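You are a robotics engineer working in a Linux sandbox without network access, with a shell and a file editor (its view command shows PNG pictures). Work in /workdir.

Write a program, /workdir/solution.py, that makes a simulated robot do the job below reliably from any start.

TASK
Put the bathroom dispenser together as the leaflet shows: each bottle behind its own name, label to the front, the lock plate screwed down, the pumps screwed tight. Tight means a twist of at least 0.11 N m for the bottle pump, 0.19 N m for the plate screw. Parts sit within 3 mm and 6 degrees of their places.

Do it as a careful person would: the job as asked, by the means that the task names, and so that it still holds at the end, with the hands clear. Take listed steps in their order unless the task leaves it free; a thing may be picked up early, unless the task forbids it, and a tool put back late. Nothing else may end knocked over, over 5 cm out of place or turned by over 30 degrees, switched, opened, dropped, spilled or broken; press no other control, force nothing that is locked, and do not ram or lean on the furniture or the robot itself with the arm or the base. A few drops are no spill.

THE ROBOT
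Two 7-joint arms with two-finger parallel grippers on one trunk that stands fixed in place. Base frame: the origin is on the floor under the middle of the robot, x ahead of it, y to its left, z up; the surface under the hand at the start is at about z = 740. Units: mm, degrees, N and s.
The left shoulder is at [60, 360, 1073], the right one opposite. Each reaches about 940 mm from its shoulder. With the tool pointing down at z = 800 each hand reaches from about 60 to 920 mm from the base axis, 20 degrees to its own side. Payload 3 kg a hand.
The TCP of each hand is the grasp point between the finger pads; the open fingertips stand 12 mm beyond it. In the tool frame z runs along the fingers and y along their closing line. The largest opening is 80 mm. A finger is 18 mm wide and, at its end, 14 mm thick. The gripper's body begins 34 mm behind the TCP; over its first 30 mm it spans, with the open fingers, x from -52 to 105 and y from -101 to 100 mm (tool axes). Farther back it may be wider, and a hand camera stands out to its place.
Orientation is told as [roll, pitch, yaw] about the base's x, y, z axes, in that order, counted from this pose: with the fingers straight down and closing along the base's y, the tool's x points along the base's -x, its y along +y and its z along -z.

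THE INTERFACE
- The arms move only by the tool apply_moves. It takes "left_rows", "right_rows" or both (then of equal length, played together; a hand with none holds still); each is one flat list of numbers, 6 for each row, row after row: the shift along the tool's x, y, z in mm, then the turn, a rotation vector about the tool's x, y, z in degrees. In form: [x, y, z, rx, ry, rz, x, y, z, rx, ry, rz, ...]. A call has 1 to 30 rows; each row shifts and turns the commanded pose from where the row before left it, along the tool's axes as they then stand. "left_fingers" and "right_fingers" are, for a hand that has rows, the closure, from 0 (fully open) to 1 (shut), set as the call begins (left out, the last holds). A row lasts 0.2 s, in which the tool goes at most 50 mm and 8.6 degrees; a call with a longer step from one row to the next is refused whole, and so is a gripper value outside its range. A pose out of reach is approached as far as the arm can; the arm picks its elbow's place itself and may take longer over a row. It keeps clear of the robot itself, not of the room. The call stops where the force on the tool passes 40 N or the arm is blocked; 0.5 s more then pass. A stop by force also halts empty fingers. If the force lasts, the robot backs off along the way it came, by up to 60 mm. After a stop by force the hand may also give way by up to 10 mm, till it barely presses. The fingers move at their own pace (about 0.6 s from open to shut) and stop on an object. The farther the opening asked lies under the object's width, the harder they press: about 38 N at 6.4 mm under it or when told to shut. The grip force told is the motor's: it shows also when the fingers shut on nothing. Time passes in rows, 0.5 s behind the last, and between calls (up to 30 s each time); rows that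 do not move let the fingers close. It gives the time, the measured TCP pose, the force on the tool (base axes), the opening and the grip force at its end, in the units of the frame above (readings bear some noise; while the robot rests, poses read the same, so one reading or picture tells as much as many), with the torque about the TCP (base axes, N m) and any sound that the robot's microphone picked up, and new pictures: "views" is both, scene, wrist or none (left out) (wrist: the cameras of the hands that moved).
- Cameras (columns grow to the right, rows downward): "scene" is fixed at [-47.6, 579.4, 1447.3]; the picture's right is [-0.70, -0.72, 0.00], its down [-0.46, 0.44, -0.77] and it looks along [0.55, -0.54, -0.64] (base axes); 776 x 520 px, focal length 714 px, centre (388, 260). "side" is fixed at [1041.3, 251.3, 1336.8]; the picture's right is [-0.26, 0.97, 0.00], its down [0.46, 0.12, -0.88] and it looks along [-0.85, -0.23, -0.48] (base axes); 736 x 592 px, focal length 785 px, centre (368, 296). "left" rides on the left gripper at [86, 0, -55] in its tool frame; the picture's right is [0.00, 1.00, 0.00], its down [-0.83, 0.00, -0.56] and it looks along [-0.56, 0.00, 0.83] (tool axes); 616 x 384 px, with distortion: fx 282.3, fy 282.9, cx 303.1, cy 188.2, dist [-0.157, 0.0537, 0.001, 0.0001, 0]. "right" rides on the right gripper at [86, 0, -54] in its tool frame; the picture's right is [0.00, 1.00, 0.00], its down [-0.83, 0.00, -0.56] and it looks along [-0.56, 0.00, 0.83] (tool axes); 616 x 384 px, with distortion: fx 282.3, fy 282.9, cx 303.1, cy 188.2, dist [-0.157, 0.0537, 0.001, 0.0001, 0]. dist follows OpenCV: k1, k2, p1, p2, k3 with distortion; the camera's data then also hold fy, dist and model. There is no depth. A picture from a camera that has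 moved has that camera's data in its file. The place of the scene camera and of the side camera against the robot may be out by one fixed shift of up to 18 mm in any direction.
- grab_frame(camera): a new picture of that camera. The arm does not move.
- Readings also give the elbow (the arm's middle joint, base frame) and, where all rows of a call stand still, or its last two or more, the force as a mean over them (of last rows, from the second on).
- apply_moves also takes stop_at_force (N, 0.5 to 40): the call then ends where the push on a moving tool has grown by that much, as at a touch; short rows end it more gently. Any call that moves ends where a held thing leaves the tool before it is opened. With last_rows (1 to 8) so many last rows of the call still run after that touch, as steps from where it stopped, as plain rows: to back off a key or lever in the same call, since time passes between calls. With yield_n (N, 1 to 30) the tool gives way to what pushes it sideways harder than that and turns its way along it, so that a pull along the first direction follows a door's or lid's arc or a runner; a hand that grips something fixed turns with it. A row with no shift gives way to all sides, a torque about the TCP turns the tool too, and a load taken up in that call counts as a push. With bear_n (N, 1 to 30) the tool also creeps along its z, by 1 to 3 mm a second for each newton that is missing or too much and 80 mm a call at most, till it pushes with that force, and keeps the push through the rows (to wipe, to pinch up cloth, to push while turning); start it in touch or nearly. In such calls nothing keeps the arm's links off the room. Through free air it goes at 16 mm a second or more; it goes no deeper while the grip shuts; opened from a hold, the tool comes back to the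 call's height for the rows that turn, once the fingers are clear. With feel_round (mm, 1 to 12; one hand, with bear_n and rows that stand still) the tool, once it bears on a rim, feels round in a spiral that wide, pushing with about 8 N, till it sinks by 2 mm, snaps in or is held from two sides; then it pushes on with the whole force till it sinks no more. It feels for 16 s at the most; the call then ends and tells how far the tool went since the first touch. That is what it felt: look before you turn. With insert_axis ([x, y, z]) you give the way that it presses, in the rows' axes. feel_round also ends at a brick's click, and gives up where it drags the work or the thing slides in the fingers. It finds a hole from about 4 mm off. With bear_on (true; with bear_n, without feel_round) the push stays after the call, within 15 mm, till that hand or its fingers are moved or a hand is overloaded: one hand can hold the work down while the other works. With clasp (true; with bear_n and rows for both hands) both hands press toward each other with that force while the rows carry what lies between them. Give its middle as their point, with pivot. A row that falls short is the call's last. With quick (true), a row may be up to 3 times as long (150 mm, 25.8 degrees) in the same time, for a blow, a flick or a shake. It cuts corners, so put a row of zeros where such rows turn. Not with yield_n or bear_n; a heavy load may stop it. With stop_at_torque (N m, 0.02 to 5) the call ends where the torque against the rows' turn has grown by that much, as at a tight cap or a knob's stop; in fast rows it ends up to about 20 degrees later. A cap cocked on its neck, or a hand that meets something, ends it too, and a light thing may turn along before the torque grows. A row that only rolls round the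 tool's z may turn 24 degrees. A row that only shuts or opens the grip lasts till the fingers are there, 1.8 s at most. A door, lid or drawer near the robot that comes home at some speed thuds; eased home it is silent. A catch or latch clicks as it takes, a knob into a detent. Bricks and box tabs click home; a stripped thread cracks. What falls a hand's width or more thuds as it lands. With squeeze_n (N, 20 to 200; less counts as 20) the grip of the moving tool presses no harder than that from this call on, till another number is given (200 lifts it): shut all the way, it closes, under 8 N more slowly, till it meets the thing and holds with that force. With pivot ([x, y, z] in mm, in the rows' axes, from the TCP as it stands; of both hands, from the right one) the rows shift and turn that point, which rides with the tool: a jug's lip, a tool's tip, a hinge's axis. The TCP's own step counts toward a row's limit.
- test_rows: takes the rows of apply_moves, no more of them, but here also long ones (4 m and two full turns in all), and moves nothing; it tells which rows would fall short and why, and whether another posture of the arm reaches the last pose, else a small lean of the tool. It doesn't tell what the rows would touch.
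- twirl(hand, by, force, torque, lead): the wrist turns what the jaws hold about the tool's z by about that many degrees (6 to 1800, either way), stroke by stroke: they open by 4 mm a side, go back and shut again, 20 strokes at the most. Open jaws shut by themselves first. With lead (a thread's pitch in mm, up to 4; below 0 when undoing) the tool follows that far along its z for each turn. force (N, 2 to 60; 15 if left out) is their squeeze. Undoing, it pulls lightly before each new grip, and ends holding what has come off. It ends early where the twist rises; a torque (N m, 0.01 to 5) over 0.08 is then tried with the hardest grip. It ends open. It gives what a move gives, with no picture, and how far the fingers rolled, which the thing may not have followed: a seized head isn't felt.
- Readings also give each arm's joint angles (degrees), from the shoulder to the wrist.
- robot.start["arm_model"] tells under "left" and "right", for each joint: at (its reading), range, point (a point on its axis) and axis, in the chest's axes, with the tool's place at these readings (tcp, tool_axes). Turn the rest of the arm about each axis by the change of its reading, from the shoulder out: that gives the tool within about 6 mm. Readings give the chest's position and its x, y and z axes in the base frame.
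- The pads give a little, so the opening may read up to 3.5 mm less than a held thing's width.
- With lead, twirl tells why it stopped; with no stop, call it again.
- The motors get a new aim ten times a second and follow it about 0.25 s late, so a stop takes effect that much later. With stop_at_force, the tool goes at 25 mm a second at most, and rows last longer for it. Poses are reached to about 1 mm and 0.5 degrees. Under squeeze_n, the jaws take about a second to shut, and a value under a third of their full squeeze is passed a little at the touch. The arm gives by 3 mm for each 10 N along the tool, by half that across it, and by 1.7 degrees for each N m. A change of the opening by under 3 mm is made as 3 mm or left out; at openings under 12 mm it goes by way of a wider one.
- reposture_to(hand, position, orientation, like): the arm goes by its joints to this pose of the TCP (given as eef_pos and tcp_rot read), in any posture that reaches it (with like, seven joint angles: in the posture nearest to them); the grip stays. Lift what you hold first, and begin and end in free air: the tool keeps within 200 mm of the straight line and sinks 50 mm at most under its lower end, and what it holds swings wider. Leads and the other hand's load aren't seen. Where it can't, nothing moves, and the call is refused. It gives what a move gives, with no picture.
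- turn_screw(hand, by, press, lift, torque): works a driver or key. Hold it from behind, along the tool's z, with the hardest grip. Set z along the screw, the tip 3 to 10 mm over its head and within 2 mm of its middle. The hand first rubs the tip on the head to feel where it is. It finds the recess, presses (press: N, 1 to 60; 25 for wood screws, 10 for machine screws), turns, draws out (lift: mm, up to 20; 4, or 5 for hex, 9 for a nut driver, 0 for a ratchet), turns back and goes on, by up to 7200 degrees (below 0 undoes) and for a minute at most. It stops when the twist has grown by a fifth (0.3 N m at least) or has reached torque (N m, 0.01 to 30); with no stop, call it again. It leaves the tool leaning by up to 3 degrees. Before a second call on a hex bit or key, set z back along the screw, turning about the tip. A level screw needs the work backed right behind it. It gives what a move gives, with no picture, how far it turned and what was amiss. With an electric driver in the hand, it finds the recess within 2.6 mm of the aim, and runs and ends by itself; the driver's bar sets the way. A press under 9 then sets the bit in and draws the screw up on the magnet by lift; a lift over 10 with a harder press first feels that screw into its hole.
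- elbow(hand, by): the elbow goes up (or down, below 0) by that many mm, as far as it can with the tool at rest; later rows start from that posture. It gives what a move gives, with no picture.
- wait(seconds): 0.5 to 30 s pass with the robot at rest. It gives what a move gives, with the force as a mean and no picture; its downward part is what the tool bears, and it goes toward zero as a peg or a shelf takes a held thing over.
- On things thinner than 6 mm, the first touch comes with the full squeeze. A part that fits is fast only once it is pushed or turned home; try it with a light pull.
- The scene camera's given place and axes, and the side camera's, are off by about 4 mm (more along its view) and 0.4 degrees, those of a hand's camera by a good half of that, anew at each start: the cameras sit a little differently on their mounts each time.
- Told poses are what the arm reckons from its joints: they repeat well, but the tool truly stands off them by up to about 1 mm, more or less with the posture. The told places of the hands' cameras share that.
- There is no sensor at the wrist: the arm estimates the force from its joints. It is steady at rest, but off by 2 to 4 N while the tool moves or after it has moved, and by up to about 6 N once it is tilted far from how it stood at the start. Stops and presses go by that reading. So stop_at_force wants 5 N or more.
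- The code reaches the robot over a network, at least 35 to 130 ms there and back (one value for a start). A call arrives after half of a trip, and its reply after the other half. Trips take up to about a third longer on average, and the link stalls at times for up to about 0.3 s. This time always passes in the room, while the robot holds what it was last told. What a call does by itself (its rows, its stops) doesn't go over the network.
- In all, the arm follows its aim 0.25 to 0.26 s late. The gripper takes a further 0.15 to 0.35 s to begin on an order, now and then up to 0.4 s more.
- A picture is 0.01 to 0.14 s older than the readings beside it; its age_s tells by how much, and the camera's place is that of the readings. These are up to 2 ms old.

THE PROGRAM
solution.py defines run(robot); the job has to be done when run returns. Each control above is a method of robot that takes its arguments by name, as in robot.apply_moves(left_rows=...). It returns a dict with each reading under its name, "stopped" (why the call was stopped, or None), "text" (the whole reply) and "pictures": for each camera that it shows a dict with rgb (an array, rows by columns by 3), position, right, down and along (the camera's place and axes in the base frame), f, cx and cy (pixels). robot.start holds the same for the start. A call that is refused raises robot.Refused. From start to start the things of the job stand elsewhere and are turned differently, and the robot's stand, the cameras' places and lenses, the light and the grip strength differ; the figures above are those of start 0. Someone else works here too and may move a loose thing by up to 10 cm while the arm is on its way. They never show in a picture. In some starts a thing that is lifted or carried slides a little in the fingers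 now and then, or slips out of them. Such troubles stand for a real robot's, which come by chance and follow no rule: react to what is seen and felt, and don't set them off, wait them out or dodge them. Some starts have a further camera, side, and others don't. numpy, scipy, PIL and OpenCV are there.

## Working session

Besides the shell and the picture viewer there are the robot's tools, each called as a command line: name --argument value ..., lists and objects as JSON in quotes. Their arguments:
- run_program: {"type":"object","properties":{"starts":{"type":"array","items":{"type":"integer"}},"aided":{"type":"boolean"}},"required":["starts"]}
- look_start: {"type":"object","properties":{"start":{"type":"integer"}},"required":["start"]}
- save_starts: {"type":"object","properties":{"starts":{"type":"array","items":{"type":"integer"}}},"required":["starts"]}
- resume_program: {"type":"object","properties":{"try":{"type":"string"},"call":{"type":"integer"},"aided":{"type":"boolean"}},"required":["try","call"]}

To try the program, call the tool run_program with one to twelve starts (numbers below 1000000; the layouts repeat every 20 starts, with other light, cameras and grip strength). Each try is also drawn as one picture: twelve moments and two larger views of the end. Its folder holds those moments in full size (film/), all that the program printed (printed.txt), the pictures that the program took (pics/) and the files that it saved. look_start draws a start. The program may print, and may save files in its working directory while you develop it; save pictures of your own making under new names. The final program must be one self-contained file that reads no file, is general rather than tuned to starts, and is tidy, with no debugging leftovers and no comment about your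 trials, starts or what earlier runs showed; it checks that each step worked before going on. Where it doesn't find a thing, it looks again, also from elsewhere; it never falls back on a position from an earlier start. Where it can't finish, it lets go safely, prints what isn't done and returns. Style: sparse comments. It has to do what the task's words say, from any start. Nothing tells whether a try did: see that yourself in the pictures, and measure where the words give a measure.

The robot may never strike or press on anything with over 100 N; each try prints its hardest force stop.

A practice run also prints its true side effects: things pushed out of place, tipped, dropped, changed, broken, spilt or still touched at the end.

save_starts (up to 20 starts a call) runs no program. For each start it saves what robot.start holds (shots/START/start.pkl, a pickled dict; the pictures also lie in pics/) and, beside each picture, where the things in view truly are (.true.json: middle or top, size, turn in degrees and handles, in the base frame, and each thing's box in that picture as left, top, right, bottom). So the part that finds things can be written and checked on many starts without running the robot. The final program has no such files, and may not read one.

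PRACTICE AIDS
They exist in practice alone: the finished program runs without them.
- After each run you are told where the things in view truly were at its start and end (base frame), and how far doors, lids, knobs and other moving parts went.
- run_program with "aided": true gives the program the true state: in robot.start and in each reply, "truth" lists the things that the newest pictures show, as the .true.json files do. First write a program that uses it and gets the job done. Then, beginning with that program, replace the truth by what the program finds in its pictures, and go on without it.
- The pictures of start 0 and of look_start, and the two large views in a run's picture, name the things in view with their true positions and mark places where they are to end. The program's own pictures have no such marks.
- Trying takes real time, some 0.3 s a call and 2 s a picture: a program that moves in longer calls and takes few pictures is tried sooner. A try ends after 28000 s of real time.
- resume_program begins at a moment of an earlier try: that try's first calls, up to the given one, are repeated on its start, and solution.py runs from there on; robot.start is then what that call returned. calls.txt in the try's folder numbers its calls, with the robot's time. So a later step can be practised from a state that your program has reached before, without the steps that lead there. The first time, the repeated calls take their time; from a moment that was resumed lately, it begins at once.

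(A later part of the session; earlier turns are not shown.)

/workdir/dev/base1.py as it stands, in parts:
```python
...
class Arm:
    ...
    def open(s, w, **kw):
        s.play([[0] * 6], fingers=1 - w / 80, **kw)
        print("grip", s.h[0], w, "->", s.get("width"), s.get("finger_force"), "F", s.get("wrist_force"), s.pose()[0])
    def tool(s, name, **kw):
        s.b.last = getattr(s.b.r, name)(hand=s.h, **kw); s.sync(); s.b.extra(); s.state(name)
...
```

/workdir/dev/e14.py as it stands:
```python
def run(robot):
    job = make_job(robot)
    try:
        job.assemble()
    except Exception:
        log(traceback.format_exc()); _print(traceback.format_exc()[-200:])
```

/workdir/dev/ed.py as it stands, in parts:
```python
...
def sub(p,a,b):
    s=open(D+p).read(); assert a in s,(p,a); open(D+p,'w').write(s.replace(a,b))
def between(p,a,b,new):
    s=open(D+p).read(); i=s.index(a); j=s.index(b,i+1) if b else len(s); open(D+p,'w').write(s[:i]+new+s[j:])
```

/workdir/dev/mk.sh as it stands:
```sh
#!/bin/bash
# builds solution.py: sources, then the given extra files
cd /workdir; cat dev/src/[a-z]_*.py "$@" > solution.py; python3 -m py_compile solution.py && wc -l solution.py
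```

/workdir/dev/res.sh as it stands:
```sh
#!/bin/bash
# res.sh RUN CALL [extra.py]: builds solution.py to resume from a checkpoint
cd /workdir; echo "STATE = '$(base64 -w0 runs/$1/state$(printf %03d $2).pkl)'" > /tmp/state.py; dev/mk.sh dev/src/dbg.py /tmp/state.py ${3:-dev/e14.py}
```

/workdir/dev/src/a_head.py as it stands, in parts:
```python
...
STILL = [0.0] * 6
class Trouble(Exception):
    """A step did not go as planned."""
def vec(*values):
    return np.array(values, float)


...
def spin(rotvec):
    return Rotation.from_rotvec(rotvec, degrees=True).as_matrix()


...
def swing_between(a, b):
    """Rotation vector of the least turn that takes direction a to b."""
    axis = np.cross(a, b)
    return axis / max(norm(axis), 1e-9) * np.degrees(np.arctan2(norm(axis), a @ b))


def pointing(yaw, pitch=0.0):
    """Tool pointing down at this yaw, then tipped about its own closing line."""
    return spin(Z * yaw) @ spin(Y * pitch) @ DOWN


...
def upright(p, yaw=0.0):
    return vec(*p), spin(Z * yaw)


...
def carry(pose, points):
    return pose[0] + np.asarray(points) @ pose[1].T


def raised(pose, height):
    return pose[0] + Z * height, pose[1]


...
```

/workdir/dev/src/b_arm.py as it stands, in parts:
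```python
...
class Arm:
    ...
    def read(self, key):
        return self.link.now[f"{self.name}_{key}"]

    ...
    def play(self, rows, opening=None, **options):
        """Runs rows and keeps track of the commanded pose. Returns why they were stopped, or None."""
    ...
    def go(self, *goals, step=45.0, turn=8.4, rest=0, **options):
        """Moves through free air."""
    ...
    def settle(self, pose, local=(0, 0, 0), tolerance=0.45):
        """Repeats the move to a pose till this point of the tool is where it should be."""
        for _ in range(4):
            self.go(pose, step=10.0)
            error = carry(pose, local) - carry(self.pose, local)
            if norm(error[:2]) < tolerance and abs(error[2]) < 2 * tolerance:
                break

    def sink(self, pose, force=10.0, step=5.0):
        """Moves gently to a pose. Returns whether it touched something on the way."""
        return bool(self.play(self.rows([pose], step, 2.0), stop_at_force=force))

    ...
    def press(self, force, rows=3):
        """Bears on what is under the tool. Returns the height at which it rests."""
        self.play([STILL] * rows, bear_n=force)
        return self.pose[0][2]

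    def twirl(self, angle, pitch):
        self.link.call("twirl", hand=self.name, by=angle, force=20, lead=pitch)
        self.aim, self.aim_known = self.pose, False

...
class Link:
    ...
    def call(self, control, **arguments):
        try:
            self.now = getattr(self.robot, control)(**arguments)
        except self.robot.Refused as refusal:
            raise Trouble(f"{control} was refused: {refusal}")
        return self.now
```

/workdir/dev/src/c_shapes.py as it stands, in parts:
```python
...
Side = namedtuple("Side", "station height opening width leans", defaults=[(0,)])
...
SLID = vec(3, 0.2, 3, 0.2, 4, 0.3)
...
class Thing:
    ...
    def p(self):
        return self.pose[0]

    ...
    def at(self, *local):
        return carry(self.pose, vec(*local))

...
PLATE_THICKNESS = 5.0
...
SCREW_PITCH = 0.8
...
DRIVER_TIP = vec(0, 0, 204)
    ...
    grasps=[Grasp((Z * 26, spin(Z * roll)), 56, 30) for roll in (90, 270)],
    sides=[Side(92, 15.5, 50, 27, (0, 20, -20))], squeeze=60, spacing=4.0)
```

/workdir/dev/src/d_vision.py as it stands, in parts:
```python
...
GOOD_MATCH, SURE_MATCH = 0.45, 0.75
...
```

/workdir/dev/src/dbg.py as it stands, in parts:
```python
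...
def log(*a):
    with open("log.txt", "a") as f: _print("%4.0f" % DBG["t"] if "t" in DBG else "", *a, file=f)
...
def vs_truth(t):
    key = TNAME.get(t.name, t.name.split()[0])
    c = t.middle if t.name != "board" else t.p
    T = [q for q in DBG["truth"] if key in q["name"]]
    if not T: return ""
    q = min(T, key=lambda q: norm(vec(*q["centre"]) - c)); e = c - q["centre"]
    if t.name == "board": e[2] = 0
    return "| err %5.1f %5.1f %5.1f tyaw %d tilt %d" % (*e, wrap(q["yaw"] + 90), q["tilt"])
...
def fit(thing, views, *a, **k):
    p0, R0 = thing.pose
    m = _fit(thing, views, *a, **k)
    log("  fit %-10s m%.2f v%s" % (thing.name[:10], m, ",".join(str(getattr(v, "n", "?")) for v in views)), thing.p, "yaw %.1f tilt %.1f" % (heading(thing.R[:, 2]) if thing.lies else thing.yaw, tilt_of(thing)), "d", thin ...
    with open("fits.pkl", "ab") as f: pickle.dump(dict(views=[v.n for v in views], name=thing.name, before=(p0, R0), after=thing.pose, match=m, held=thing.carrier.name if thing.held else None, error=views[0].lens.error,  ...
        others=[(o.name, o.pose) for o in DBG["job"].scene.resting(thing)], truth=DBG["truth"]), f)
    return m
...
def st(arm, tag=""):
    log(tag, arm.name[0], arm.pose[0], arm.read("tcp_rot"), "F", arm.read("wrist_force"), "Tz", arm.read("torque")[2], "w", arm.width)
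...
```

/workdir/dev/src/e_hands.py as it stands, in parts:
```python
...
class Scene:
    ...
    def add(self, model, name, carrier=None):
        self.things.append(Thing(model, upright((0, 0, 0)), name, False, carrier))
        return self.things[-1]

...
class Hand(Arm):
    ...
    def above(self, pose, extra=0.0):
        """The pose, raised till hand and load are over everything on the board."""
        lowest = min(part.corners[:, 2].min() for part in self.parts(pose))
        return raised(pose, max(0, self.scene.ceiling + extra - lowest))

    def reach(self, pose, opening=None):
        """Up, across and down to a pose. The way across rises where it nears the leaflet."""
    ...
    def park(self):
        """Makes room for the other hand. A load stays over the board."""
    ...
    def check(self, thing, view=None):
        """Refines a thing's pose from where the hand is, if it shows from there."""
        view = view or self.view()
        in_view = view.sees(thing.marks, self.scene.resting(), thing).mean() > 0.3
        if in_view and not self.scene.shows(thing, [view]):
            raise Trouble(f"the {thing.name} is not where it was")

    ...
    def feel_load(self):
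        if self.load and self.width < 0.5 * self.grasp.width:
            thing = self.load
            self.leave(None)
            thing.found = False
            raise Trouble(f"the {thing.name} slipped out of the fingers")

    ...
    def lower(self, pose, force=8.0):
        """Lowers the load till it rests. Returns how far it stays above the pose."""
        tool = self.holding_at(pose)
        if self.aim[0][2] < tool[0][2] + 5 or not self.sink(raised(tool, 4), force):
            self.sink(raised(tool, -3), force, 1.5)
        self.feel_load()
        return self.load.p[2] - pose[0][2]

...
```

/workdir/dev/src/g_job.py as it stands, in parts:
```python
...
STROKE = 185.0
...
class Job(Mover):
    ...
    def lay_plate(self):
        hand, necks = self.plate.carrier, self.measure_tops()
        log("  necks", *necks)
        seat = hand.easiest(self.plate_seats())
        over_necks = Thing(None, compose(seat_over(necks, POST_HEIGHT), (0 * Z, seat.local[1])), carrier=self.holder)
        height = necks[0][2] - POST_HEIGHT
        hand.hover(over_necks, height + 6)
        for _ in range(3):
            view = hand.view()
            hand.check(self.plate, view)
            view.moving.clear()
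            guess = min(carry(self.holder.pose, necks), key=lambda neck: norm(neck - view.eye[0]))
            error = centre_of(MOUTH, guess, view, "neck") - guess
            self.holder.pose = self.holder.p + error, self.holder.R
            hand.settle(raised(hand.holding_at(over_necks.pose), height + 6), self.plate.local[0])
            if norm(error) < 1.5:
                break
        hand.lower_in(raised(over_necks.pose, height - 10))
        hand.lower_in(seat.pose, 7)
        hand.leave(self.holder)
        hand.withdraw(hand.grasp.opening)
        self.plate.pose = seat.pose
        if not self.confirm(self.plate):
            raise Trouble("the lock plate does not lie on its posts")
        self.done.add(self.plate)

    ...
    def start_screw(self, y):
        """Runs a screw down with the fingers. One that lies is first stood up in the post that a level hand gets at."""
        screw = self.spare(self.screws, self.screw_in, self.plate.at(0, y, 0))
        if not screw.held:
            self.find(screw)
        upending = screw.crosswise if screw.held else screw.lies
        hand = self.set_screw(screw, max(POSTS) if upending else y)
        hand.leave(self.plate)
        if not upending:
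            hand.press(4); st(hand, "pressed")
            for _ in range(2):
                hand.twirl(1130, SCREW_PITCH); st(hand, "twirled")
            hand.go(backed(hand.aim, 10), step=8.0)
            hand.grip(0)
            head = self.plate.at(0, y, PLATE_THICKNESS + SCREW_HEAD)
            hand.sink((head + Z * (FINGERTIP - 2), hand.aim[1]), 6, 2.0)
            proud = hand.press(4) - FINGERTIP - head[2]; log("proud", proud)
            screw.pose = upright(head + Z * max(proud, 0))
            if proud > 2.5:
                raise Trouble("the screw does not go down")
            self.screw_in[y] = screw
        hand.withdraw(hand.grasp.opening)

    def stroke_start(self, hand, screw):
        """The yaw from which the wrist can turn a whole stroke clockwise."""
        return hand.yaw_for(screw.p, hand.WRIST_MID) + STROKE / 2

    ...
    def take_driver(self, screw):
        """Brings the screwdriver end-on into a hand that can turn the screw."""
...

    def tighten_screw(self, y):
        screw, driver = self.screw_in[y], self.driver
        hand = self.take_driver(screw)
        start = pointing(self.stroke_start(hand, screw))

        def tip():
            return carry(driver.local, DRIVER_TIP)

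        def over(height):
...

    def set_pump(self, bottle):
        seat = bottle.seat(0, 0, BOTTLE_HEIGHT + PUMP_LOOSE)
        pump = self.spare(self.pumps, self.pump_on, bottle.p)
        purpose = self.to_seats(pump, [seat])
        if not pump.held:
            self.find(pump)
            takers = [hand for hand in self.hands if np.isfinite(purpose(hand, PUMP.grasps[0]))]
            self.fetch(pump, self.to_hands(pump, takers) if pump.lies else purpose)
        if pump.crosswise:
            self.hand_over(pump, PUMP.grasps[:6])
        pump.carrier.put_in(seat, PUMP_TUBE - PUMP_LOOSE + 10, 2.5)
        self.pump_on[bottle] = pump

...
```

```bash
cd /workdir; grep -E "@|>>" runs/028_start26/log.txt | cut -c1-170 | head -70; ls runs/028_start26 | head -30
```

```text
 689 @ down [ 0.1 -0.4  3.6] yaw 6.5 Tz -0.04 F [-2.1, -0.3, 8.6]
 696 @ turn False [ 2.2 -1.1  3.6] yaw -178.7 Tz -0.1 F [-0.1, -1.2, 7.0]
 697 @ lift [-0.7  0.  10.7] yaw -178.7 Tz 0.02 F [-1.3, -0.9, -1.5]
 706 @ down [0.1 0.1 3.2] yaw 6.6 Tz 0.1 F [-2.3, 0.5, 7.3]
 713 @ turn False [1.2 0.5 0.1] yaw -178.2 Tz 0.1 F [-0.8, 0.4, 7.1]
 714 @ lift [0.5 0.1 7.3] yaw -178.2 Tz -0.05 F [-1.1, -1.4, -2.3]
 725 @ down [ 0.4 -0.7  3. ] yaw 6.7 Tz -0.05 F [-1.9, 0.3, 8.2]
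 732 @ turn False [ 3.4 -2.8  2.9] yaw -177.8 Tz 0.04 F [0.5, -1.9, 7.7]
 733 @ lift [ 0.4 -0.2  9.5] yaw -177.7 Tz 0.06 F [-2.0, -1.4, -1.5]
 743 @ down [-1.3 -1.1  0.8] yaw 6.6 Tz 0.18 F [-2.7, -1.5, 8.7]
 748    >> stopped in row 15 (left hand): the torque grew by the amount asked; the commanded pose is now the measured one
 748 @ turn True [-0.3 -0.   0.9] yaw -78.8 Tz -0.04 F [-1.5, -0.7, -1.1]
 748 @   screw | err   0.6   0.4   2.0 tyaw -155 tilt 0
 748 @ rest [-0.3 -0.   0.9] yaw -78.8 Tz -0.05 F [-1.3, -1.0, -0.9]
 750 @ step [-0.3 -0.2  0.9] yaw -80.7 Tz 0.38 F [-1.5, -0.3, 8.1]
 751 @ step [-0.2 -0.1  0.9] yaw -83.7 Tz 0.45 F [-1.3, 0.2, 7.2]
 752 @ step [-0.5 -0.2  0.8] yaw -86.6 Tz 0.5 F [-1.7, 0.5, 8.2]
 753 @ step [-0.6  0.   0.8] yaw -89.9 Tz 0.43 F [-1.4, 0.6, 9.4]
 754 @ step [ 0.1 -0.4  0.8] yaw -92.6 Tz 0.47 F [-1.1, -0.8, 8.1]
 755 @   screw | err   0.6   0.4   2.0 tyaw -168 tilt 0
 756 @ lift [-0.2  0.3  6.8] yaw -93.4 Tz 0.05 F [1.0, -0.1, -2.0]
 767 @ down [ 0.7 -0.4  3.8] yaw 27.0 Tz 0.11 F [-2.8, 1.2, 8.3]
 774 @ turn False [ 1.3 -1.3  3.8] yaw -158.0 Tz -0.01 F [-1.8, -1.0, 7.1]
 775 @ lift [ 1.1 -0.1 10.7] yaw -158.0 Tz 0.04 F [-0.7, -1.0, -2.1]
 784 @ down [ 0.  -0.   3.8] yaw 27.3 Tz 0.01 F [-1.8, 0.1, 8.9]
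 791 @ turn False [ 1.6 -2.1  3.2] yaw -157.5 Tz 0.07 F [-1.6, -2.0, 7.4]
 792 @ lift [ 0.7 -0.3  9.6] yaw -157.5 Tz 0.14 F [-0.8, -0.3, -1.7]
 802 @ down [0.4 0.1 3.5] yaw 26.8 Tz 0.03 F [-2.5, -0.6, 7.9]
 809 @ turn False [ 2.1 -2.9  3.4] yaw -157.7 Tz 0.08 F [-0.7, -2.6, 7.9]
 810 @ lift [ 0.3  0.4 10.3] yaw -157.7 Tz 0.13 F [-1.7, -2.0, -2.9]
 821 @ down [0.8 0.3 3.4] yaw 27.0 Tz 0.04 F [0.2, -0.7, 7.7]
 827 @ turn False [ 2.7 -1.2  3.4] yaw -157.7 Tz -0.01 F [-0.5, -0.8, 7.4]
 828 @ lift [ 0.4 -0.2  9.6] yaw -157.7 Tz 0.03 F [-1.3, -0.5, -2.6]
 839 @ down [ 0.4 -0.   3.2] yaw 27.0 Tz 0.13 F [-3.2, 1.0, 9.0]
 846 @ turn False [3.4 0.6 3. ] yaw -157.6 Tz -0.03 F [0.5, 0.6, 9.9]
 847 @ lift [0.8 0.  9.3] yaw -157.6 Tz -0.03 F [-0.1, -0.2, -2.8]
 857 @ down [ 0.4 -0.1  3.3] yaw 27.2 Tz -0.1 F [-1.8, 0.0, 8.6]
 869 @ turn False [3.  0.6 2.9] yaw -157.8 Tz -0.07 F [0.6, 0.2, 8.0]
 870 @ lift [ 0.6 -0.1  9. ] yaw -157.8 Tz -0.01 F [-1.0, -1.6, -1.3]
calls.txt
film
film.png
fits.pkl
log.txt
pics
printed.txt
solution.py
v065.pkl
v065.png
v066.pkl
v066.png
v067.pkl
v067.png
v068.pkl
v068.png
v069.pkl
v069.png
v070.pkl
v070.png
v071.pkl
v071.png
v072.pkl
v072.png
v073.pkl
v073.png
v074.pkl
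v074.png
v075.pkl
v075.png
```

```bash
cd /workdir; cat dev/lab.py dev/show.py; sed -n 1,60p runs/028_start26/printed.txt | cut -c1-250
```

```text
# offline bench: loads the sources and the views and fits that a dev run saved
import os; os.environ['OMP_NUM_THREADS']='1'; os.environ['OPENBLAS_NUM_THREADS']='1'
import glob, pickle, sys, time
import numpy as np
np.set_printoptions(suppress=True, precision=2, linewidth=220)
SRC = sorted(glob.glob('/workdir/dev/src/[a-z]_*.py'))
exec(compile(''.join(open(f).read() for f in SRC), 'src', 'exec'), globals())
def model_of(name):
    if name.endswith(' bottle'): return BOTTLES[name[:-7]]
    return {'board': BOARD, 'stands': FIXTURES, 'leaflet': LEAFLET, 'holder': HOLDER, 'lock plate': PLATE, 'screwdriver': DRIVER, 'screw': SCREW, 'pump': PUMP, 'post': POST_TOP, 'neck': MOUTH, 'screw hole': HOLE}[name]
def rundir(r): return sorted(glob.glob(f'/workdir/runs/{r}*'))[-1] if '_' in str(r) else sorted(glob.glob(f'/workdir/runs/*_start{r}'))[-1]
def fits(run):
    out = []
    with open(rundir(run) + '/fits.pkl', 'rb') as f:
        while True:
            try: out.append(pickle.load(f))
            except EOFError: return out
def load(run, n, error=None, subject=None):
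    d = pickle.load(open(f'{rundir(run)}/v{n:03d}.pkl', 'rb')); pic = dict(d['pic'], rgb=cv2.imread(f'{rundir(run)}/v{n:03d}.png')[:, :, ::-1].copy())
    lens = Lens(pic, d['tool']); lens.mount, lens.wood, lens.error = d['mount'], d['wood'], d['error'] if error is None else error
    moving = {Thing(gripper(round(d['other'][1])), d['other'][0]): d['other'][0]}
    for name, pose in d['loads']: moving[subject if subject is not None and subject.name == name else Thing(model_of(name), pose, name)] = pose
    v = View(pic, lens, d['tool'], d['width'], moving); v.raw, v.n, v.truth = pic['rgb'], n, d['truth']
    return v
def replay(run, f, when='after'):
    t = Thing(model_of(f['name']), f[when], f['name'])
    return t, [load(run, n, f['error'], t if f['held'] else None) for n in f['views']], [Thing(model_of(n), p, n) for n, p in f['others']]
def grid(ims, cols, out, sc=1):
    H = max(i.shape[0] for i in ims); W = max(i.shape[1] for i in ims); rows = (len(ims) + cols - 1) // cols
    M = np.zeros((rows * (H + 2), cols * (W + 2), 3), np.uint8)
    for k, i in enumerate(ims):
        if i.ndim == 2: i = np.dstack([i] * 3)
        M[k // cols * (H + 2):k // cols * (H + 2) + i.shape[0], k % cols * (W + 2):k % cols * (W + 2) + i.shape[1]] = i
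    if sc != 1: M = cv2.resize(M, None, fx=sc, fy=sc, interpolation=cv2.INTER_AREA if sc < 1 else cv2.INTER_CUBIC)
    cv2.imwrite('/workdir/viz/' + out, M[:, :, ::-1])
def draw(view, things, sc=2, crop=None, others=(), size=None, text='', gain=1):
    im = cv2.resize(np.uint8(np.clip(view.raw * float(gain), 0, 255)), None, fx=sc, fy=sc, interpolation=cv2.INTER_CUBIC)
    for t in things:
        P, n, tone = outline(t, view, [o for o in (*things, *others) if o is not t])
        for u, k in zip(view.project(carry(t.pose, P)), tone):
            cv2.circle(im, tuple(np.int32(((u + .5) * sc - .5) * 16)), 14, {0: (255, 0, 255), 1: (255, 0, 0), -1: (0, 255, 255)}[int(k)], -1, cv2.LINE_AA, 4)
    if crop is not None:
        u = np.int32(view.project(vec(*crop)) * sc); w, h = size or (300, 300)
        im = np.pad(im, ((2000, 2000), (2000, 2000), (0, 0)))[2000 + u[1] - h // 2:2000 + u[1] + h // 2, 2000 + u[0] - w // 2:2000 + u[0] + w // 2]
    im = np.ascontiguousarray(im[::-1, ::-1])
    if text: cv2.putText(im, text, (3, 14), cv2.FONT_HERSHEY_SIMPLEX, 0.45, (255, 255, 255), 1, cv2.LINE_AA)
    return im
def classes(view):
    col = dict(wood=(150, 100, 40), table=(150, 220, 200), green=(0, 200, 0), orange=(255, 100, 0), yellow=(255, 255, 0), dark=(0, 0, 200), light=(255, 255, 255))
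    return np.uint8(np.clip(sum(view.maps[k][..., None] * vec(*c) for k, c in col.items()), 0, 255) * (0.5 + 0.5 * view.open_area([])[..., None]))[::-1, ::-1]
def resid(thing, view, others=(), reach=2):
    p, o, t = outline(thing, view, others); px = view.project(carry(thing.pose, p)); off, s = nearest_edges(view, px, o, t, reach)
    return p, off * np.linalg.norm(carry(thing.pose, p) - view.eye[0], axis=1) / 282, s
# show.py run view[:name] ... : overlays of the fits made on those views
exec(open('/workdir/dev/lab.py').read())
run=sys.argv[1]; F=fits(run); ims=[]; sc=float(os.environ.get('SC',1)); size=os.environ.get('SIZE'); gain=float(os.environ.get('GAIN',1))
for a in sys.argv[2:]:
    n,_,name=a.partition(':'); n=int(n)
    fs=[f for f in F if n in f['views'] and name in f['name']]
    if not fs: ims.append(draw(load(run,n),[],sc=sc,text=str(n),gain=gain)); continue
    last={f['name']:f for f in fs}; ts=[]; 
    held=[f for f in last.values() if f['held']]
    T={k:Thing(model_of(k),f['after'],k) for k,f in last.items()}
    v=load(run,n,fs[-1]['error'],T[held[0]['name']] if held else None)
    o=[Thing(model_of(k),p,k) for k,p in fs[-1]['others'] if k not in T or (k in('screw','pump'))]
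    t=T[fs[-1]['name']]
    at=t.at(*eval(os.environ['AT'])) if 'AT' in os.environ else t.middle
    ims.append(draw(v,list(T.values()) if not os.environ.get('RAW') else [],sc=sc,others=o,crop=at if size else None,size=size and tuple(map(int,size.split('x'))),text='%d %s'%(n,' '.join('%s %.2f'%(k[:6],f['match']) for k,f in last.items())),gain=gain))
grid(ims,int(os.environ.get('COLS',2)),'m1.png')
```

```bash
cd /workdir; cp -r dev/src dev/src_v4; cat dev/ed.py; cat > /tmp/p1.py <<'EOF'
exec(open('/workdir/dev/ed.py').read())
between('g_job.py', "    def tighten_screw(self, y):", "    def set_pump(self, bottle):", '''    def locate_head(self, screw, view):
        if fit(screw, [view], [self.plate], vec(2, 2, 0, 0, 0, 0), reaches=(3, 2, 2)) < GOOD_MATCH:
            raise Trouble("the screw's head does not show")

    def tighten_screw(self, y):
        screw, driver = self.screw_in[y], self.driver
        hand = self.take_driver(screw)
        start = pointing(self.stroke_start(hand, screw))
        beside = 11 * start[:, 1] * np.sign(start[:, 1] @ (self.plate.p - screw.p))

        def tip():
            return carry(driver.local, DRIVER_TIP)

        def over(offset):
            R = spin(swing_between(start @ driver.local[1][:, 2], -Z)) @ start
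            return screw.p + offset - R @ tip(), R

        def turn(angle, n, rest=0, **options):
            rows = [[0, 0, 0, *driver.local[1][:, 2] * angle / n]] * n + [STILL] * rest
            return hand.play(rows, pivot=tip(), bear_n=9, **options)

        def say(tag):
            log("@", tag, driver.at(*DRIVER_TIP) - screw.p, "tip", tip(), "Tz", hand.read("torque")[2], "F", hand.read("wrist_force"), vs_truth(screw))

        hand.other.park()
        hand.reach(over(beside + Z * 14))
        stops = 0
        for stroke, radial in enumerate((0, 0, 0.7, -0.7, 0, 0, 1.2, -1.2)):
            view = hand.view()
            hand.check(driver, view)
            hand.check(self.plate, view)
            if stroke % 4 == 0:
                hand.settle(over(beside + Z * 3), tip())
                hand.press(4, 5); say("plate")
                driver.pose = raised(driver.pose, self.plate.p[2] + PLATE_THICKNESS - driver.at(*DRIVER_TIP)[2])
                hand.go(over(beside + Z * 5))
                view = hand.view()
                hand.check(driver, view)
            self.locate_head(screw, view)
            hand.settle(over(radial * start[:, 0] + Z * 3), tip(), 0.25); say("over")
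            hand.press(9, 5); say("down")
            stopped = turn(STROKE, 30, stop_at_torque=0.35); say("turn %s" % bool(stopped))
            if stopped:
                turn(3, 1, 2); say("step")
            twist, engaged = hand.read("torque")[2], driver.at(*DRIVER_TIP)[2] < screw.p[2] - 1
            hand.play([[0, 0, -10, 0, 0, 0], STILL, STILL]); say("lift")
            stops += bool(stopped and engaged)
            if stopped and twist - hand.read("torque")[2] > 0.25 or stops == 3:
                self.done.add(screw)
                return hand.go(hand.above(hand.aim))
            hand.go(over(beside + Z * 6))
        raise Trouble("the screw does not get tight")

''')
sub('c_shapes.py', "sides=[Side(92, 15.5, 50, 27, (0, 20, -20))], squeeze=60, spacing=4.0)", "sides=[Side(92, 15.5, 50, 27, (0, 20, -20))], squeeze=60, spacing=4.0, in_hand=(SLID * (1, 1, 0.03, 1, 1, 1), SLID))")
sub('b_arm.py', '''    def twirl(self, angle, pitch):
        self.link.call("twirl", hand=self.name, by=angle, force=20, lead=pitch)
''', '''    def twirl(self, angle, pitch):
        self.link.call("twirl", hand=self.name, by=angle, force=20, lead=pitch)
''')
sub('g_job.py', '''            for _ in range(2):
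                hand.twirl(1130, SCREW_PITCH); st(hand, "twirled")''', '''            for _ in range(3):
                hand.twirl(760, SCREW_PITCH); st(hand, "twirled")''')
sub('g_job.py', "if proud > 2.5:", "if proud > 3.5:")
sub('g_job.py', "screw.pose = upright(head + Z * max(proud, 0))", "screw.pose = upright(head)")
sub('e_hands.py', '''        if self.aim[0][2] < tool[0][2] + 5 or not self.sink(raised(tool, 4), force):
            self.sink(raised(tool, -3), force, 1.5)
        self.feel_load()
''', '''        if self.aim[0][2] < tool[0][2] + 16 or not self.sink(raised(tool, 4), force):
            self.sink(raised(tool, -3), force, 1.5)
        self.feel_load()
''')
EOF
python3 /tmp/p1.py; grep -E "twirl|>> " runs/026_start26/log.txt | cut -c1-200 | sed -n 1,30p
```

```text
D='/workdir/dev/src/'
def sub(p,a,b):
    s=open(D+p).read(); assert a in s,(p,a); open(D+p,'w').write(s.replace(a,b))
def between(p,a,b,new):
    s=open(D+p).read(); i=s.index(a); j=s.index(b,i+1) if b else len(s); open(D+p,'w').write(s[:i]+new+s[j:])
 121    >> stopped in row 5 (left hand): the force on the tool changed by as much as was asked; the commanded pose now lies on the row's line
 163    >> stopped in row 5 (left hand): the force on the tool changed by as much as was asked; the commanded pose now lies on the row's line
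 236    >> stopped in row 5 (left hand): the force on the tool changed by as much as was asked; the commanded pose now lies on the row's line
 269    >> stopped in row 5 (right hand): the force on the tool changed by as much as was asked; the commanded pose now lies on the row's lin
 380    >> fingers rolled: 1130.0
 380    >> strokes: 7
 380 twirled l [562.3 -73.  892.4] [-0.3, -0.1, 129.2] F [-0.9, -2.1, -1.1] Tz 0.0 w 14.8
 440    >> fingers rolled: 930.0
 440    >> strokes: 6
 440 twirled l [561.2 -73.5 891. ] [-1.1, -0.4, 97.8] F [-0.2, 0.0, -0.5] Tz -0.08 w 14.8
 444    >> stopped in row 5 (left hand): the force on the tool changed by as much as was asked; the commanded pose now lies on the row's line
 481    >> stopped in row 2 (left hand): the force on the tool passed its limit at 40 N (the readings are from after the stop); the commanded
 484    >> the left tool went since the first touch: [-2.5, -0.4, -5.0]
 484    >> stopped in row 2 (left hand): it sank and bears again, or is held from two sides; the commanded pose is now the measured one
 486    >> stopped in row 4 (left hand): the force on the tool changed by as much as was asked; the commanded pose now lies on the row's line
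 494    >> the left tool went since the first touch: [-2.3, 1.4, -3.8]
 494    >> stopped in row 2 (left hand): it sank and bears again, or is held from two sides; the commanded pose is now the measured one
 557    >> fingers rolled: 1100.0
 557    >> strokes: 7
 557 twirled l [564.8 170.6 892.6] [-0.3, -0.4, 157.2] F [0.0, -0.4, -0.6] Tz 0.07 w 14.8
 618    >> fingers rolled: 890.0
 618    >> strokes: 6
 618 twirled l [564.4 170.6 891.7] [-0.6, -0.2, 165.6] F [-0.9, -1.0, -1.7] Tz 0.18 w 15.6
 622    >> stopped in row 6 (left hand): the force on the tool changed by as much as was asked; the commanded pose now lies on the row's line
 769    >> stopped in row 4 (left hand): the torque grew by the amount asked; the commanded pose is now the measured one
 783    >> stopped in row 19 (left hand): the torque grew by the amount asked; the commanded pose is now the measured one
 802    >> stopped in row 6 (left hand): the torque grew by the amount asked; the commanded pose is now the measured one
 816    >> stopped in row 21 (left hand): the torque grew by the amount asked; the commanded pose is now the measured one
 829    >> stopped in row 21 (left hand): the force on the tool passed its limit at 40 N (the readings are from after the stop); the commande
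 845    >> stopped in row 22 (left hand): the torque grew by the amount asked; the commanded pose is now the measured one
```

```bash
cd /workdir; dev/res.sh 026_start26 256
```

```text
1906 solution.py
```

resume_program --try "026_start26" --call 256 --aided true

```text
start 26: the program ran to its end; ended at 1323 s after 421 calls; force stops 1, the hardest at 40 N; side effects: none; picture: runs/029_start26/film.png
truly, at the start (base frame, mm): shampoo dispenser bottle middle [403.0, 350.0, 817.0], turned -90.0 degrees; shower gel dispenser bottle middle [548.0, 340.0, 817.0], turned -90.0 degrees; lotion dispenser bottle middle [468.0, 255.0, 817.0], turned -90.0 degrees; lock plate middle [458.0, 50.0, 764.0], turned -90.0 degrees; bottle pump middle [401.0, -155.0, 823.0], turned -90.0 degrees; bottle pump middle [441.0, -245.0, 823.0], turned -90.0 degrees; bottle pump middle [531.0, -175.0, 823.0], turned -90.0 degrees; plate screw middle [378.0, 195.0, 762.0], turned -90.0 degrees; plate screw middle [378.0, 135.0, 762.0], turned -90.0 degrees; dispenser leaflet middle [732.0, 8.0, 873.0], turned -90.0 degrees; dispenser holder middle [563.0, 50.0, 811.0], turned -90.0 degrees; dispenser job board middle [478.0, 50.0, 800.0], turned -90.0 degrees
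truly, at the end (base frame, mm): shampoo dispenser bottle middle [567.0, 118.0, 829.0], turned -92.0 degrees; shower gel dispenser bottle middle [566.0, 48.0, 829.0], turned -92.0 degrees; lotion dispenser bottle middle [565.0, -22.0, 829.0], turned -92.0 degrees; lock plate middle [566.0, 49.0, 875.0], turned -91.0 degrees; bottle pump middle [560.0, 52.0, 860.0], turned -122.0 degrees; bottle pump middle [560.0, 118.0, 860.0], turned -86.0 degrees; bottle pump middle [558.0, -20.0, 860.0], turned -106.0 degrees; plate screw middle [568.0, 170.0, 873.0], turned 124.0 degrees; plate screw middle [564.0, -74.0, 873.0], turned 120.0 degrees
Trying again: the pump stays 3 mm above its place.
```

```bash
cd /workdir; grep -E "@|=====|PRINT|fit screw  " runs/029_start26/log.txt | cut -c1-175 | head -60
```

```text
 ===== tighten the right screw call 256
 690 @ plate [-1.5 10.  -1.7] tip [ -1.2   1.1 177.6] Tz 0.06 F [-2.2, -0.6, 4.8] | err   0.2  -0.6   1.0 tyaw 119 tilt 0
 692   fit screw      m0.87 v72 [566.  -73.1 883. ] yaw 0.2 tilt 0.0 d [-0.3 -0.5 -0. ] 0.0  | err  -0.0  -1.1   1.0 tyaw 119 tilt 0
 695 @ over [-0.3  0.7  2.5] tip [  2.3   1.3 181.5] Tz -0.05 F [0.5, -0.3, -1.3] | err  -0.0  -1.1   1.0 tyaw 119 tilt 0
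 697 @ down [ 0.3  0.5 -1.3] tip [  2.3   1.3 181.5] Tz -0.07 F [-0.4, 0.4, 8.1] | err  -0.0  -1.1   1.0 tyaw 119 tilt 0
 707 @ turn False [ 3.9 -0.8 -1.3] tip [  2.3   1.3 181.5] Tz -0.09 F [1.3, -0.5, 6.7] | err  -0.0  -1.1   1.0 tyaw 119 tilt 0
 708 @ lift [1.2 0.1 4.1] tip [  2.3   1.3 181.5] Tz -0.04 F [-0.7, 0.0, -1.3] | err  -0.0  -1.1   1.0 tyaw 119 tilt 0
 714   fit screw      m0.70 v73 [565.8 -73.3 883. ] yaw 0.2 tilt 0.0 d [-0.2 -0.1 -0. ] 0.0  | err  -0.2  -0.3   1.0 tyaw 81 tilt 0
 718 @ over [-0.2  0.1  3.1] tip [  4.5   1.4 181.3] Tz 0.17 F [-1.0, -1.5, -1.3] | err  -0.2  -0.3   1.0 tyaw 81 tilt 0
 719 @ down [-0.2 -1.1 -1.5] tip [  4.5   1.4 181.3] Tz 0.05 F [-1.8, -0.1, 7.6] | err  -0.2  -0.3   1.0 tyaw 81 tilt 0
 726 @ turn False [ 1.5  0.8 -3.6] tip [  4.5   1.4 181.3] Tz 0.01 F [-1.1, 0.7, 7.3] | err  -0.2  -0.3   1.0 tyaw 81 tilt 0
 728 @ lift [ 0.7 -0.7  1.9] tip [  4.5   1.4 181.3] Tz -0.1 F [-1.7, -1.3, -2.6] | err  -0.2  -0.3   1.0 tyaw 81 tilt 0
 733   fit screw      m0.75 v74 [565.3 -73.3 883. ] yaw 0.2 tilt 0.0 d [-0.1  0.1 -0. ] 0.0  | err  -0.7  -0.3   1.0 tyaw -9 tilt 0
 737 @ over [-0.8 -0.6  2.9] tip [  7.9   1.6 181. ] Tz 0.12 F [-0.5, -0.9, -0.9] | err  -0.7  -0.3   1.0 tyaw -9 tilt 0
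 738 @ down [ 1.  -0.2 -1.5] tip [  7.9   1.6 181. ] Tz 0.05 F [-2.1, 0.3, 8.5] | err  -0.7  -0.3   1.0 tyaw -9 tilt 0
 745 @ turn False [ 1.9  0.5 -4.9] tip [  7.9   1.6 181. ] Tz 0.03 F [-1.0, 0.3, 9.0] | err  -0.7  -0.3   1.0 tyaw -9 tilt 0
 746 @ lift [1.1 0.1 0.8] tip [  7.9   1.6 181. ] Tz -0.16 F [-2.1, -0.7, -2.4] | err  -0.7  -0.3   1.0 tyaw -9 tilt 0
 752   fit screw      m0.81 v75 [565.6 -73.3 883. ] yaw 0.2 tilt 0.0 d [-0.  -0.4 -0. ] 0.0  | err  -0.4  -0.3   2.0 tyaw -82 tilt 0
 756 @ over [ 0.7 -0.2  2.6] tip [ 12.4   1.3 180.5] Tz 0.06 F [-0.7, -0.8, -1.0] | err  -0.4  -0.3   2.0 tyaw -82 tilt 0
 757 @ down [ 1.   0.1 -4.7] tip [ 12.4   1.3 180.5] Tz 0.02 F [-2.3, -0.2, 7.6] | err  -0.4  -0.3   2.0 tyaw -82 tilt 0
 758 @ turn True [ 2.5  0.1 -5.6] tip [ 12.4   1.3 180.5] Tz 0.03 F [-0.6, -1.2, -0.3] | err  -0.4  -0.3   2.0 tyaw -82 tilt 0
 760 @ step [ 2.6  0.1 -5.6] tip [ 12.4   1.3 180.5] Tz -0.02 F [-3.2, 0.2, 8.8] | err  -0.4  -0.3   2.0 tyaw -82 tilt 0
 761 @ lift [ 2.6  0.3 -0.8] tip [ 12.4   1.3 180.5] Tz 0.01 F [-1.8, -0.9, -2.0] | err  -0.4  -0.3   2.0 tyaw -82 tilt 0
 768 @ plate [-0.7 10.8 -2.2] tip [  9.2   1.4 177.1] Tz 0.11 F [-1.8, -0.2, 4.4] | err  -0.4  -0.5   2.0 tyaw -92 tilt 0
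 769   fit screw      m0.78 v77 [565.  -73.1 883. ] yaw 0.1 tilt 0.0 d [-0.6  0.4 -0. ] 0.0  | err  -1.0  -0.1   2.0 tyaw -92 tilt 0
 772 @ over [-0.   0.1  3.2] tip [ 12.8   1.6 179.9] Tz 0.17 F [-1.0, -0.2, -1.0] | err  -1.0  -0.1   2.0 tyaw -92 tilt 0
 774 @ down [ 1.   0.6 -1.2] tip [ 12.8   1.6 179.9] Tz -0.05 F [-1.6, -0.2, 7.6] | err  -1.0  -0.1   2.0 tyaw -92 tilt 0
 783 @ turn False [ 1.8  0.4 -3. ] tip [ 12.8   1.6 179.9] Tz -0.17 F [-0.9, 0.6, 7.3] | err  -1.0  -0.1   2.0 tyaw -92 tilt 0
 784 @ lift [ 2.2 -0.8  2.9] tip [ 12.8   1.6 179.9] Tz 0.05 F [-0.4, -1.0, -2.4] | err  -1.0  -0.1   2.0 tyaw -92 tilt 0
 790   fit screw      m0.72 v78 [565.  -72.8 883. ] yaw 0.2 tilt 0.0 d [-0.2  0.1 -0. ] 0.0  | err  -1.0   0.2   2.0 tyaw -92 tilt 0
 794 @ over [0.5 0.1 2.9] tip [ 16.6   1.7 179.4] Tz -0.2 F [-0.6, 1.6, 0.0] | err  -1.0   0.2   2.0 tyaw -92 tilt 0
 795 @ down [ 1.1 -0.2 -1.1] tip [ 16.6   1.7 179.4] Tz 0.07 F [-1.9, 1.6, 8.1] | err  -1.0   0.2   2.0 tyaw -92 tilt 0
 803 @ turn True [ 2.7 -0.3 -4. ] tip [ 16.6   1.7 179.4] Tz -0.12 F [-0.8, 0.1, 1.0] | err  -1.0   0.2   2.0 tyaw -92 tilt 0
 804 @ step [ 2.5 -0.4 -3.9] tip [ 16.6   1.7 179.4] Tz 0.32 F [-1.3, 0.9, 9.4] | err  -1.0   0.2   2.0 tyaw -92 tilt 0
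 805 @ lift [2.6 0.  0.7] tip [ 16.6   1.7 179.4] Tz -0.1 F [-1.5, -0.2, -3.4] | err  -1.0   0.2   2.0 tyaw -92 tilt 0
 806 ===== tighten the left screw call 354
 818 @ plate [ 6.  -9.8 -2.5] tip [ 18.5   1.2 177.1] Tz 0.07 F [-1.1, 0.4, 4.2] | err   0.5   0.3   0.5 tyaw -168 tilt 0
 819   fit screw      m0.90 v80 [563.9 169.9 882.5] yaw 1.4 tilt 0.0 d [-1.6 -1.4 -0. ] 0.0  | err  -1.1  -1.1   0.5 tyaw -168 tilt 0
 822 @ over [-0.1 -0.1  3.1] tip [ 18.3   1.  176.9] Tz 0.12 F [0.0, -1.2, -1.2] | err  -1.1  -1.1   0.5 tyaw -168 tilt 0
 823 @ down [-0.9 -0.7  0.4] tip [ 18.3   1.  176.9] Tz 0.04 F [-2.6, -1.6, 8.5] | err  -1.1  -1.1   0.5 tyaw -168 tilt 0
 830 @ turn False [ 1.5  0.9 -1.3] tip [ 18.3   1.  176.9] Tz 0.09 F [-2.2, 0.0, 8.6] | err  -1.1  -1.1   0.5 tyaw -168 tilt 0
 831 @ lift [1.6 1.  3.9] tip [ 18.3   1.  176.9] Tz -0.22 F [-1.1, -1.7, -2.9] | err  -1.1  -1.1   0.5 tyaw -168 tilt 0
 837   fit screw      m0.90 v81 [564.1 169.5 882.5] yaw 1.4 tilt 0.0 d [-0.1 -0.2 -0. ] 0.0  | err  -0.9  -1.5   0.5 tyaw 28 tilt 0
 840 @ over [-0.   0.   3.6] tip [ 20.7   0.9 176.5] Tz 0.24 F [0.0, -1.5, -1.4] | err  -0.9  -1.5   0.5 tyaw 28 tilt 0
 842 @ down [ 0.2  0.3 -1. ] tip [ 20.7   0.9 176.5] Tz 0.0 F [-1.5, -0.5, 8.5] | err  -0.9  -1.5   0.5 tyaw 28 tilt 0
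 850 @ turn True [ 0.4  0.5 -1.1] tip [ 20.7   0.9 176.5] Tz -0.06 F [-0.9, -0.9, -0.1] | err  -0.9  -1.5   0.5 tyaw 28 tilt 0
 851 @ step [ 0.7  0.4 -1.1] tip [ 20.7   0.9 176.5] Tz 0.11 F [-2.1, 0.0, 9.3] | err  -0.9  -1.5   0.5 tyaw 28 tilt 0
 852 @ lift [1.6 1.9 3.6] tip [ 20.7   0.9 176.5] Tz -0.1 F [-0.8, -1.5, -3.1] | err  -0.9  -1.5   0.5 tyaw 28 tilt 0
 858   fit screw      m0.95 v82 [564.2 169.6 882.5] yaw 1.3 tilt 0.0 d [ 0.1 -0.  -0. ] 0.0  | err  -0.8  -1.4   1.5 tyaw -125 tilt 0
 861 @ over [-0.4 -0.4  3. ] tip [ 23.9   0.5 176. ] Tz 0.08 F [0.1, -1.0, -1.5] | err  -0.8  -1.4   1.5 tyaw -125 tilt 0
 863 @ down [-0.6  0.   0.1] tip [ 23.9   0.5 176. ] Tz 0.09 F [-3.1, -0.9, 8.0] | err  -0.8  -1.4   1.5 tyaw -125 tilt 0
 866 @ turn True [ 1.3  0.5 -1.2] tip [ 23.9   0.5 176. ] Tz 0.16 F [-1.8, 0.5, 0.1] | err  -0.8  -1.4   1.5 tyaw -125 tilt 0
 867 @ step [ 1.4  0.7 -1.4] tip [ 23.9   0.5 176. ] Tz -0.04 F [-3.1, 1.4, 8.1] | err  -0.8  -1.4   1.5 tyaw -125 tilt 0
 869 @ lift [0.8 1.7 4.4] tip [ 23.9   0.5 176. ] Tz 0.01 F [-0.3, -0.1, -2.4] | err  -0.8  -1.4   1.5 tyaw -125 tilt 0
 872   fit screw      m0.90 v83 [563.9 169.7 882.5] yaw 1.4 tilt 0.0 d [-0.2 -0.1 -0. ] 0.0  | err  -1.1  -1.3   1.5 tyaw -135 tilt 0
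 874 @ over [0.5 0.2 3. ] tip [ 26.6   0.3 175.5] Tz 0.11 F [-1.3, -1.7, -1.9] | err  -1.1  -1.3   1.5 tyaw -135 tilt 0
 876 @ down [ 0.4 -0.  -0.4] tip [ 26.6   0.3 175.5] Tz 0.12 F [-3.5, -1.6, 7.3] | err  -1.1  -1.3   1.5 tyaw -135 tilt 0
 879 @ turn True [ 1.4  1.  -1.2] tip [ 26.6   0.3 175.5] Tz 0.09 F [-0.3, -0.8, -0.5] | err  -1.1  -1.3   1.5 tyaw -135 tilt 0
 880 @ step [ 1.5  0.6 -1.1] tip [ 26.6   0.3 175.5] Tz -0.05 F [-2.7, 0.4, 8.6] | err  -1.1  -1.3   1.5 tyaw -135 tilt 0
 882 @ lift [1.5 1.9 3.1] tip [ 26.6   0.3 175.5] Tz -0.02 F [-2.1, -1.2, -2.9] | err  -1.1  -1.3   1.5 tyaw -135 tilt 0
```

View /workdir/runs/029_start26/film.png

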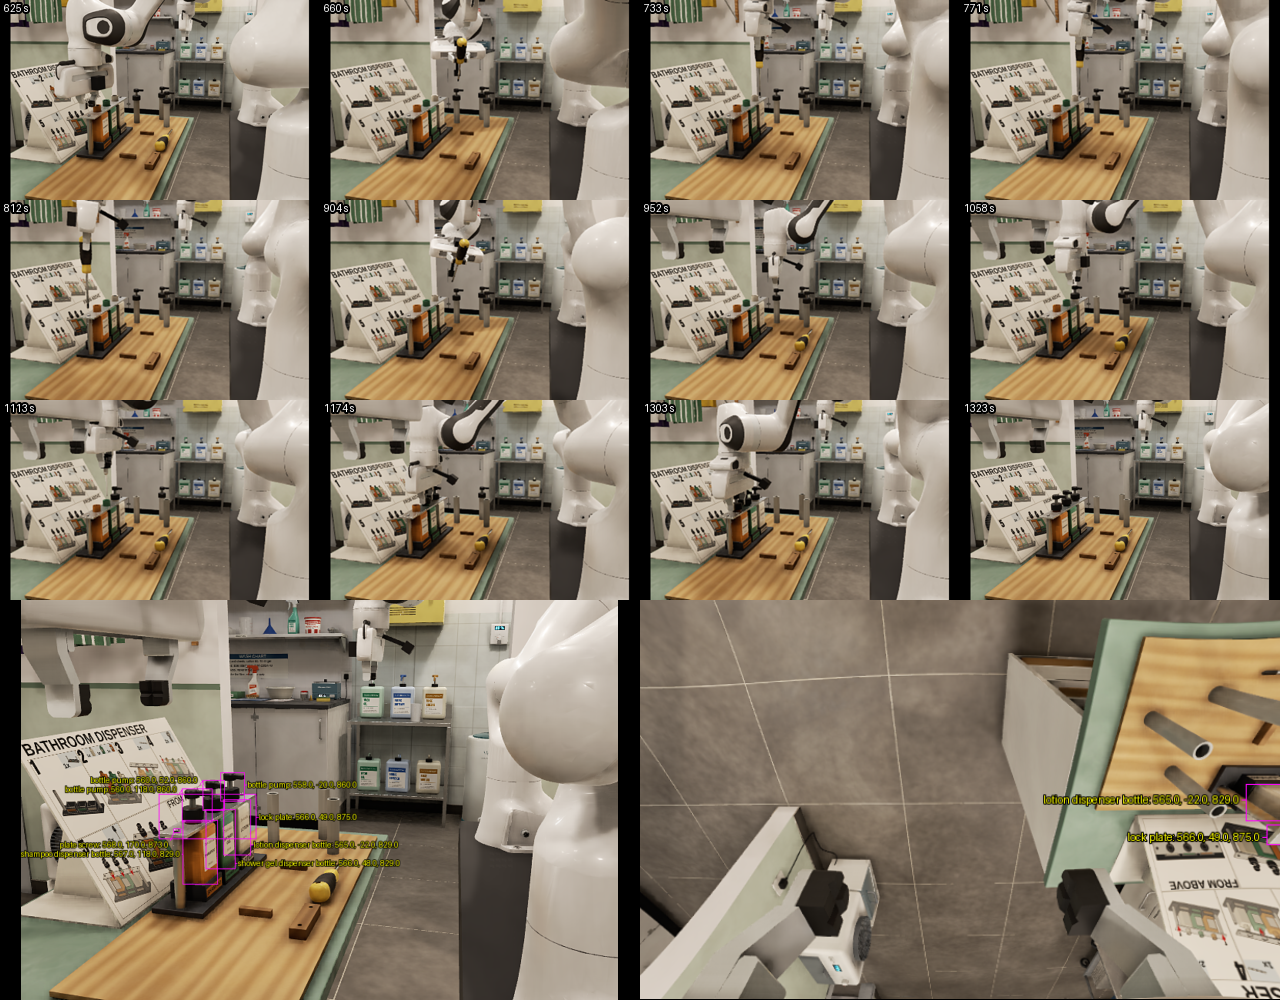

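```bash
cd /workdir; grep -E "fit screwdr" runs/029_start26/log.txt | cut -c1-150 | sed -n 5,20p; AT="(0,0,195)" SC=6 SIZE=310x380 COLS=4 python3 dev/show.py 029 71:driver 72:driver 73:driver 74:driver 75:driver 77:driver 80:driver 82:driver 2>&1 | tail -3
```

```text
 662   fit screwdrive m0.76 v69 [ 464.   -22.5 1090.6] yaw 114.8 tilt 141.1 d [0.4 2.3 1.7] 0.2 HELD | err  -0.8   4.5   0.2 tyaw 26 tilt 48
 666   fit screwdrive m0.74 v70 [ 463.6  -23.  1089.7] yaw 114.8 tilt 141.0 d [-0.4 -0.5 -0.9] 0.2 HELD | err  -0.8   4.0  -0.5 tyaw 26 tilt 48
 686   fit screwdrive m0.63 v71 [ 561.5  -63.4 1100.3] yaw -83.7 tilt 179.7 d [ 0.1 -0.2 -0. ] 0.4 HELD | err   0.2  -4.9   3.3 tyaw -166 tilt 86
 686   fit screwdrive m0.63 v71 [ 562.   -63.3 1099.9] yaw -83.7 tilt 179.5 d [ 0.6 -0.1 -0.3] 0.4 HELD | err   0.2  -4.9   2.9 tyaw -166 tilt 86
 692   fit screwdrive m0.69 v72 [ 571.4  -60.6 1089.2] yaw -83.7 tilt 177.1 d [5.9 0.6 0. ] 2.7 HELD | err   1.3  -4.4  -0.6 tyaw -166 tilt 86
 692   fit screwdrive m0.78 v72 [ 566.8  -61.2 1092.6] yaw -83.7 tilt 178.9 d [ 1.3 -0.   3.3] 0.8 HELD | err  -0.0  -4.6   2.6 tyaw -166 tilt 86
 714   fit screwdrive m0.71 v73 [ 564.8  -61.6 1088.9] yaw -83.7 tilt 178.5 d [0.5 0.1 0. ] 0.8 HELD | err   1.2  -4.0  -0.0 tyaw 175 tilt 86
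 714   fit screwdrive m0.61 v73 [ 559.2  -62.4 1092.6] yaw -83.7 tilt 178.9 d [-5.1 -0.7  3.7] 1.6 HELD | err  -0.2  -4.3   3.6 tyaw 175 tilt 86
 733   fit screwdrive m0.74 v74 [ 563.9  -61.5 1088.5] yaw -83.7 tilt 178.5 d [0.8 0.1 0.1] 1.2 HELD | err   1.5  -4.9  -0.5 tyaw 169 tilt 87
 733   fit screwdrive m0.70 v74 [ 557.3  -62.5 1092.5] yaw -83.6 tilt 178.6 d [-5.7 -0.8  4.1] 1.5 HELD | err  -0.2  -5.2   3.5 tyaw 169 tilt 87
 752   fit screwdrive m0.71 v75 [ 565.5  -62.  1088.9] yaw -83.4 tilt 177.9 d [0.9 0.  0.1] 1.5 HELD | err   0.9  -4.6  -0.1 tyaw 178 tilt 87
 752   fit screwdrive m0.77 v75 [ 559.2  -62.8 1092.6] yaw -83.4 tilt 179.3 d [-5.5 -0.9  3.9] 1.3 HELD | err  -0.6  -4.9   3.6 tyaw 178 tilt 87
 763   fit screwdrive m0.72 v76 [ 565.   -61.3 1087.9] yaw -83.7 tilt 179.8 d [0.1 0.  0. ] 0.1 HELD | err   0.8  -4.7  -0.1 tyaw 150 tilt 87
 763   fit screwdrive m0.89 v76 [ 558.6  -62.2 1091.3] yaw -83.6 tilt 177.5 d [-6.3 -0.8  3.5] 2.5 HELD | err  -1.0  -5.0   3.4 tyaw 150 tilt 87
 769   fit screwdrive m0.76 v77 [ 569.5  -61.5 1090.4] yaw -83.8 tilt 177.6 d [5.3 0.6 0.4] 2.5 HELD | err   0.3  -4.8  -0.5 tyaw -172 tilt 86
 769   fit screwdrive m0.79 v77 [ 563.5  -62.2 1094. ] yaw -83.7 tilt 179.6 d [-0.6 -0.2  4. ] 0.4 HELD | err  -0.7  -5.0   3.0 tyaw -172 tilt 86
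  File "<string>", line 14, in fits
  File "<string>", line 11, in rundir
IndexError: list index out of range
```

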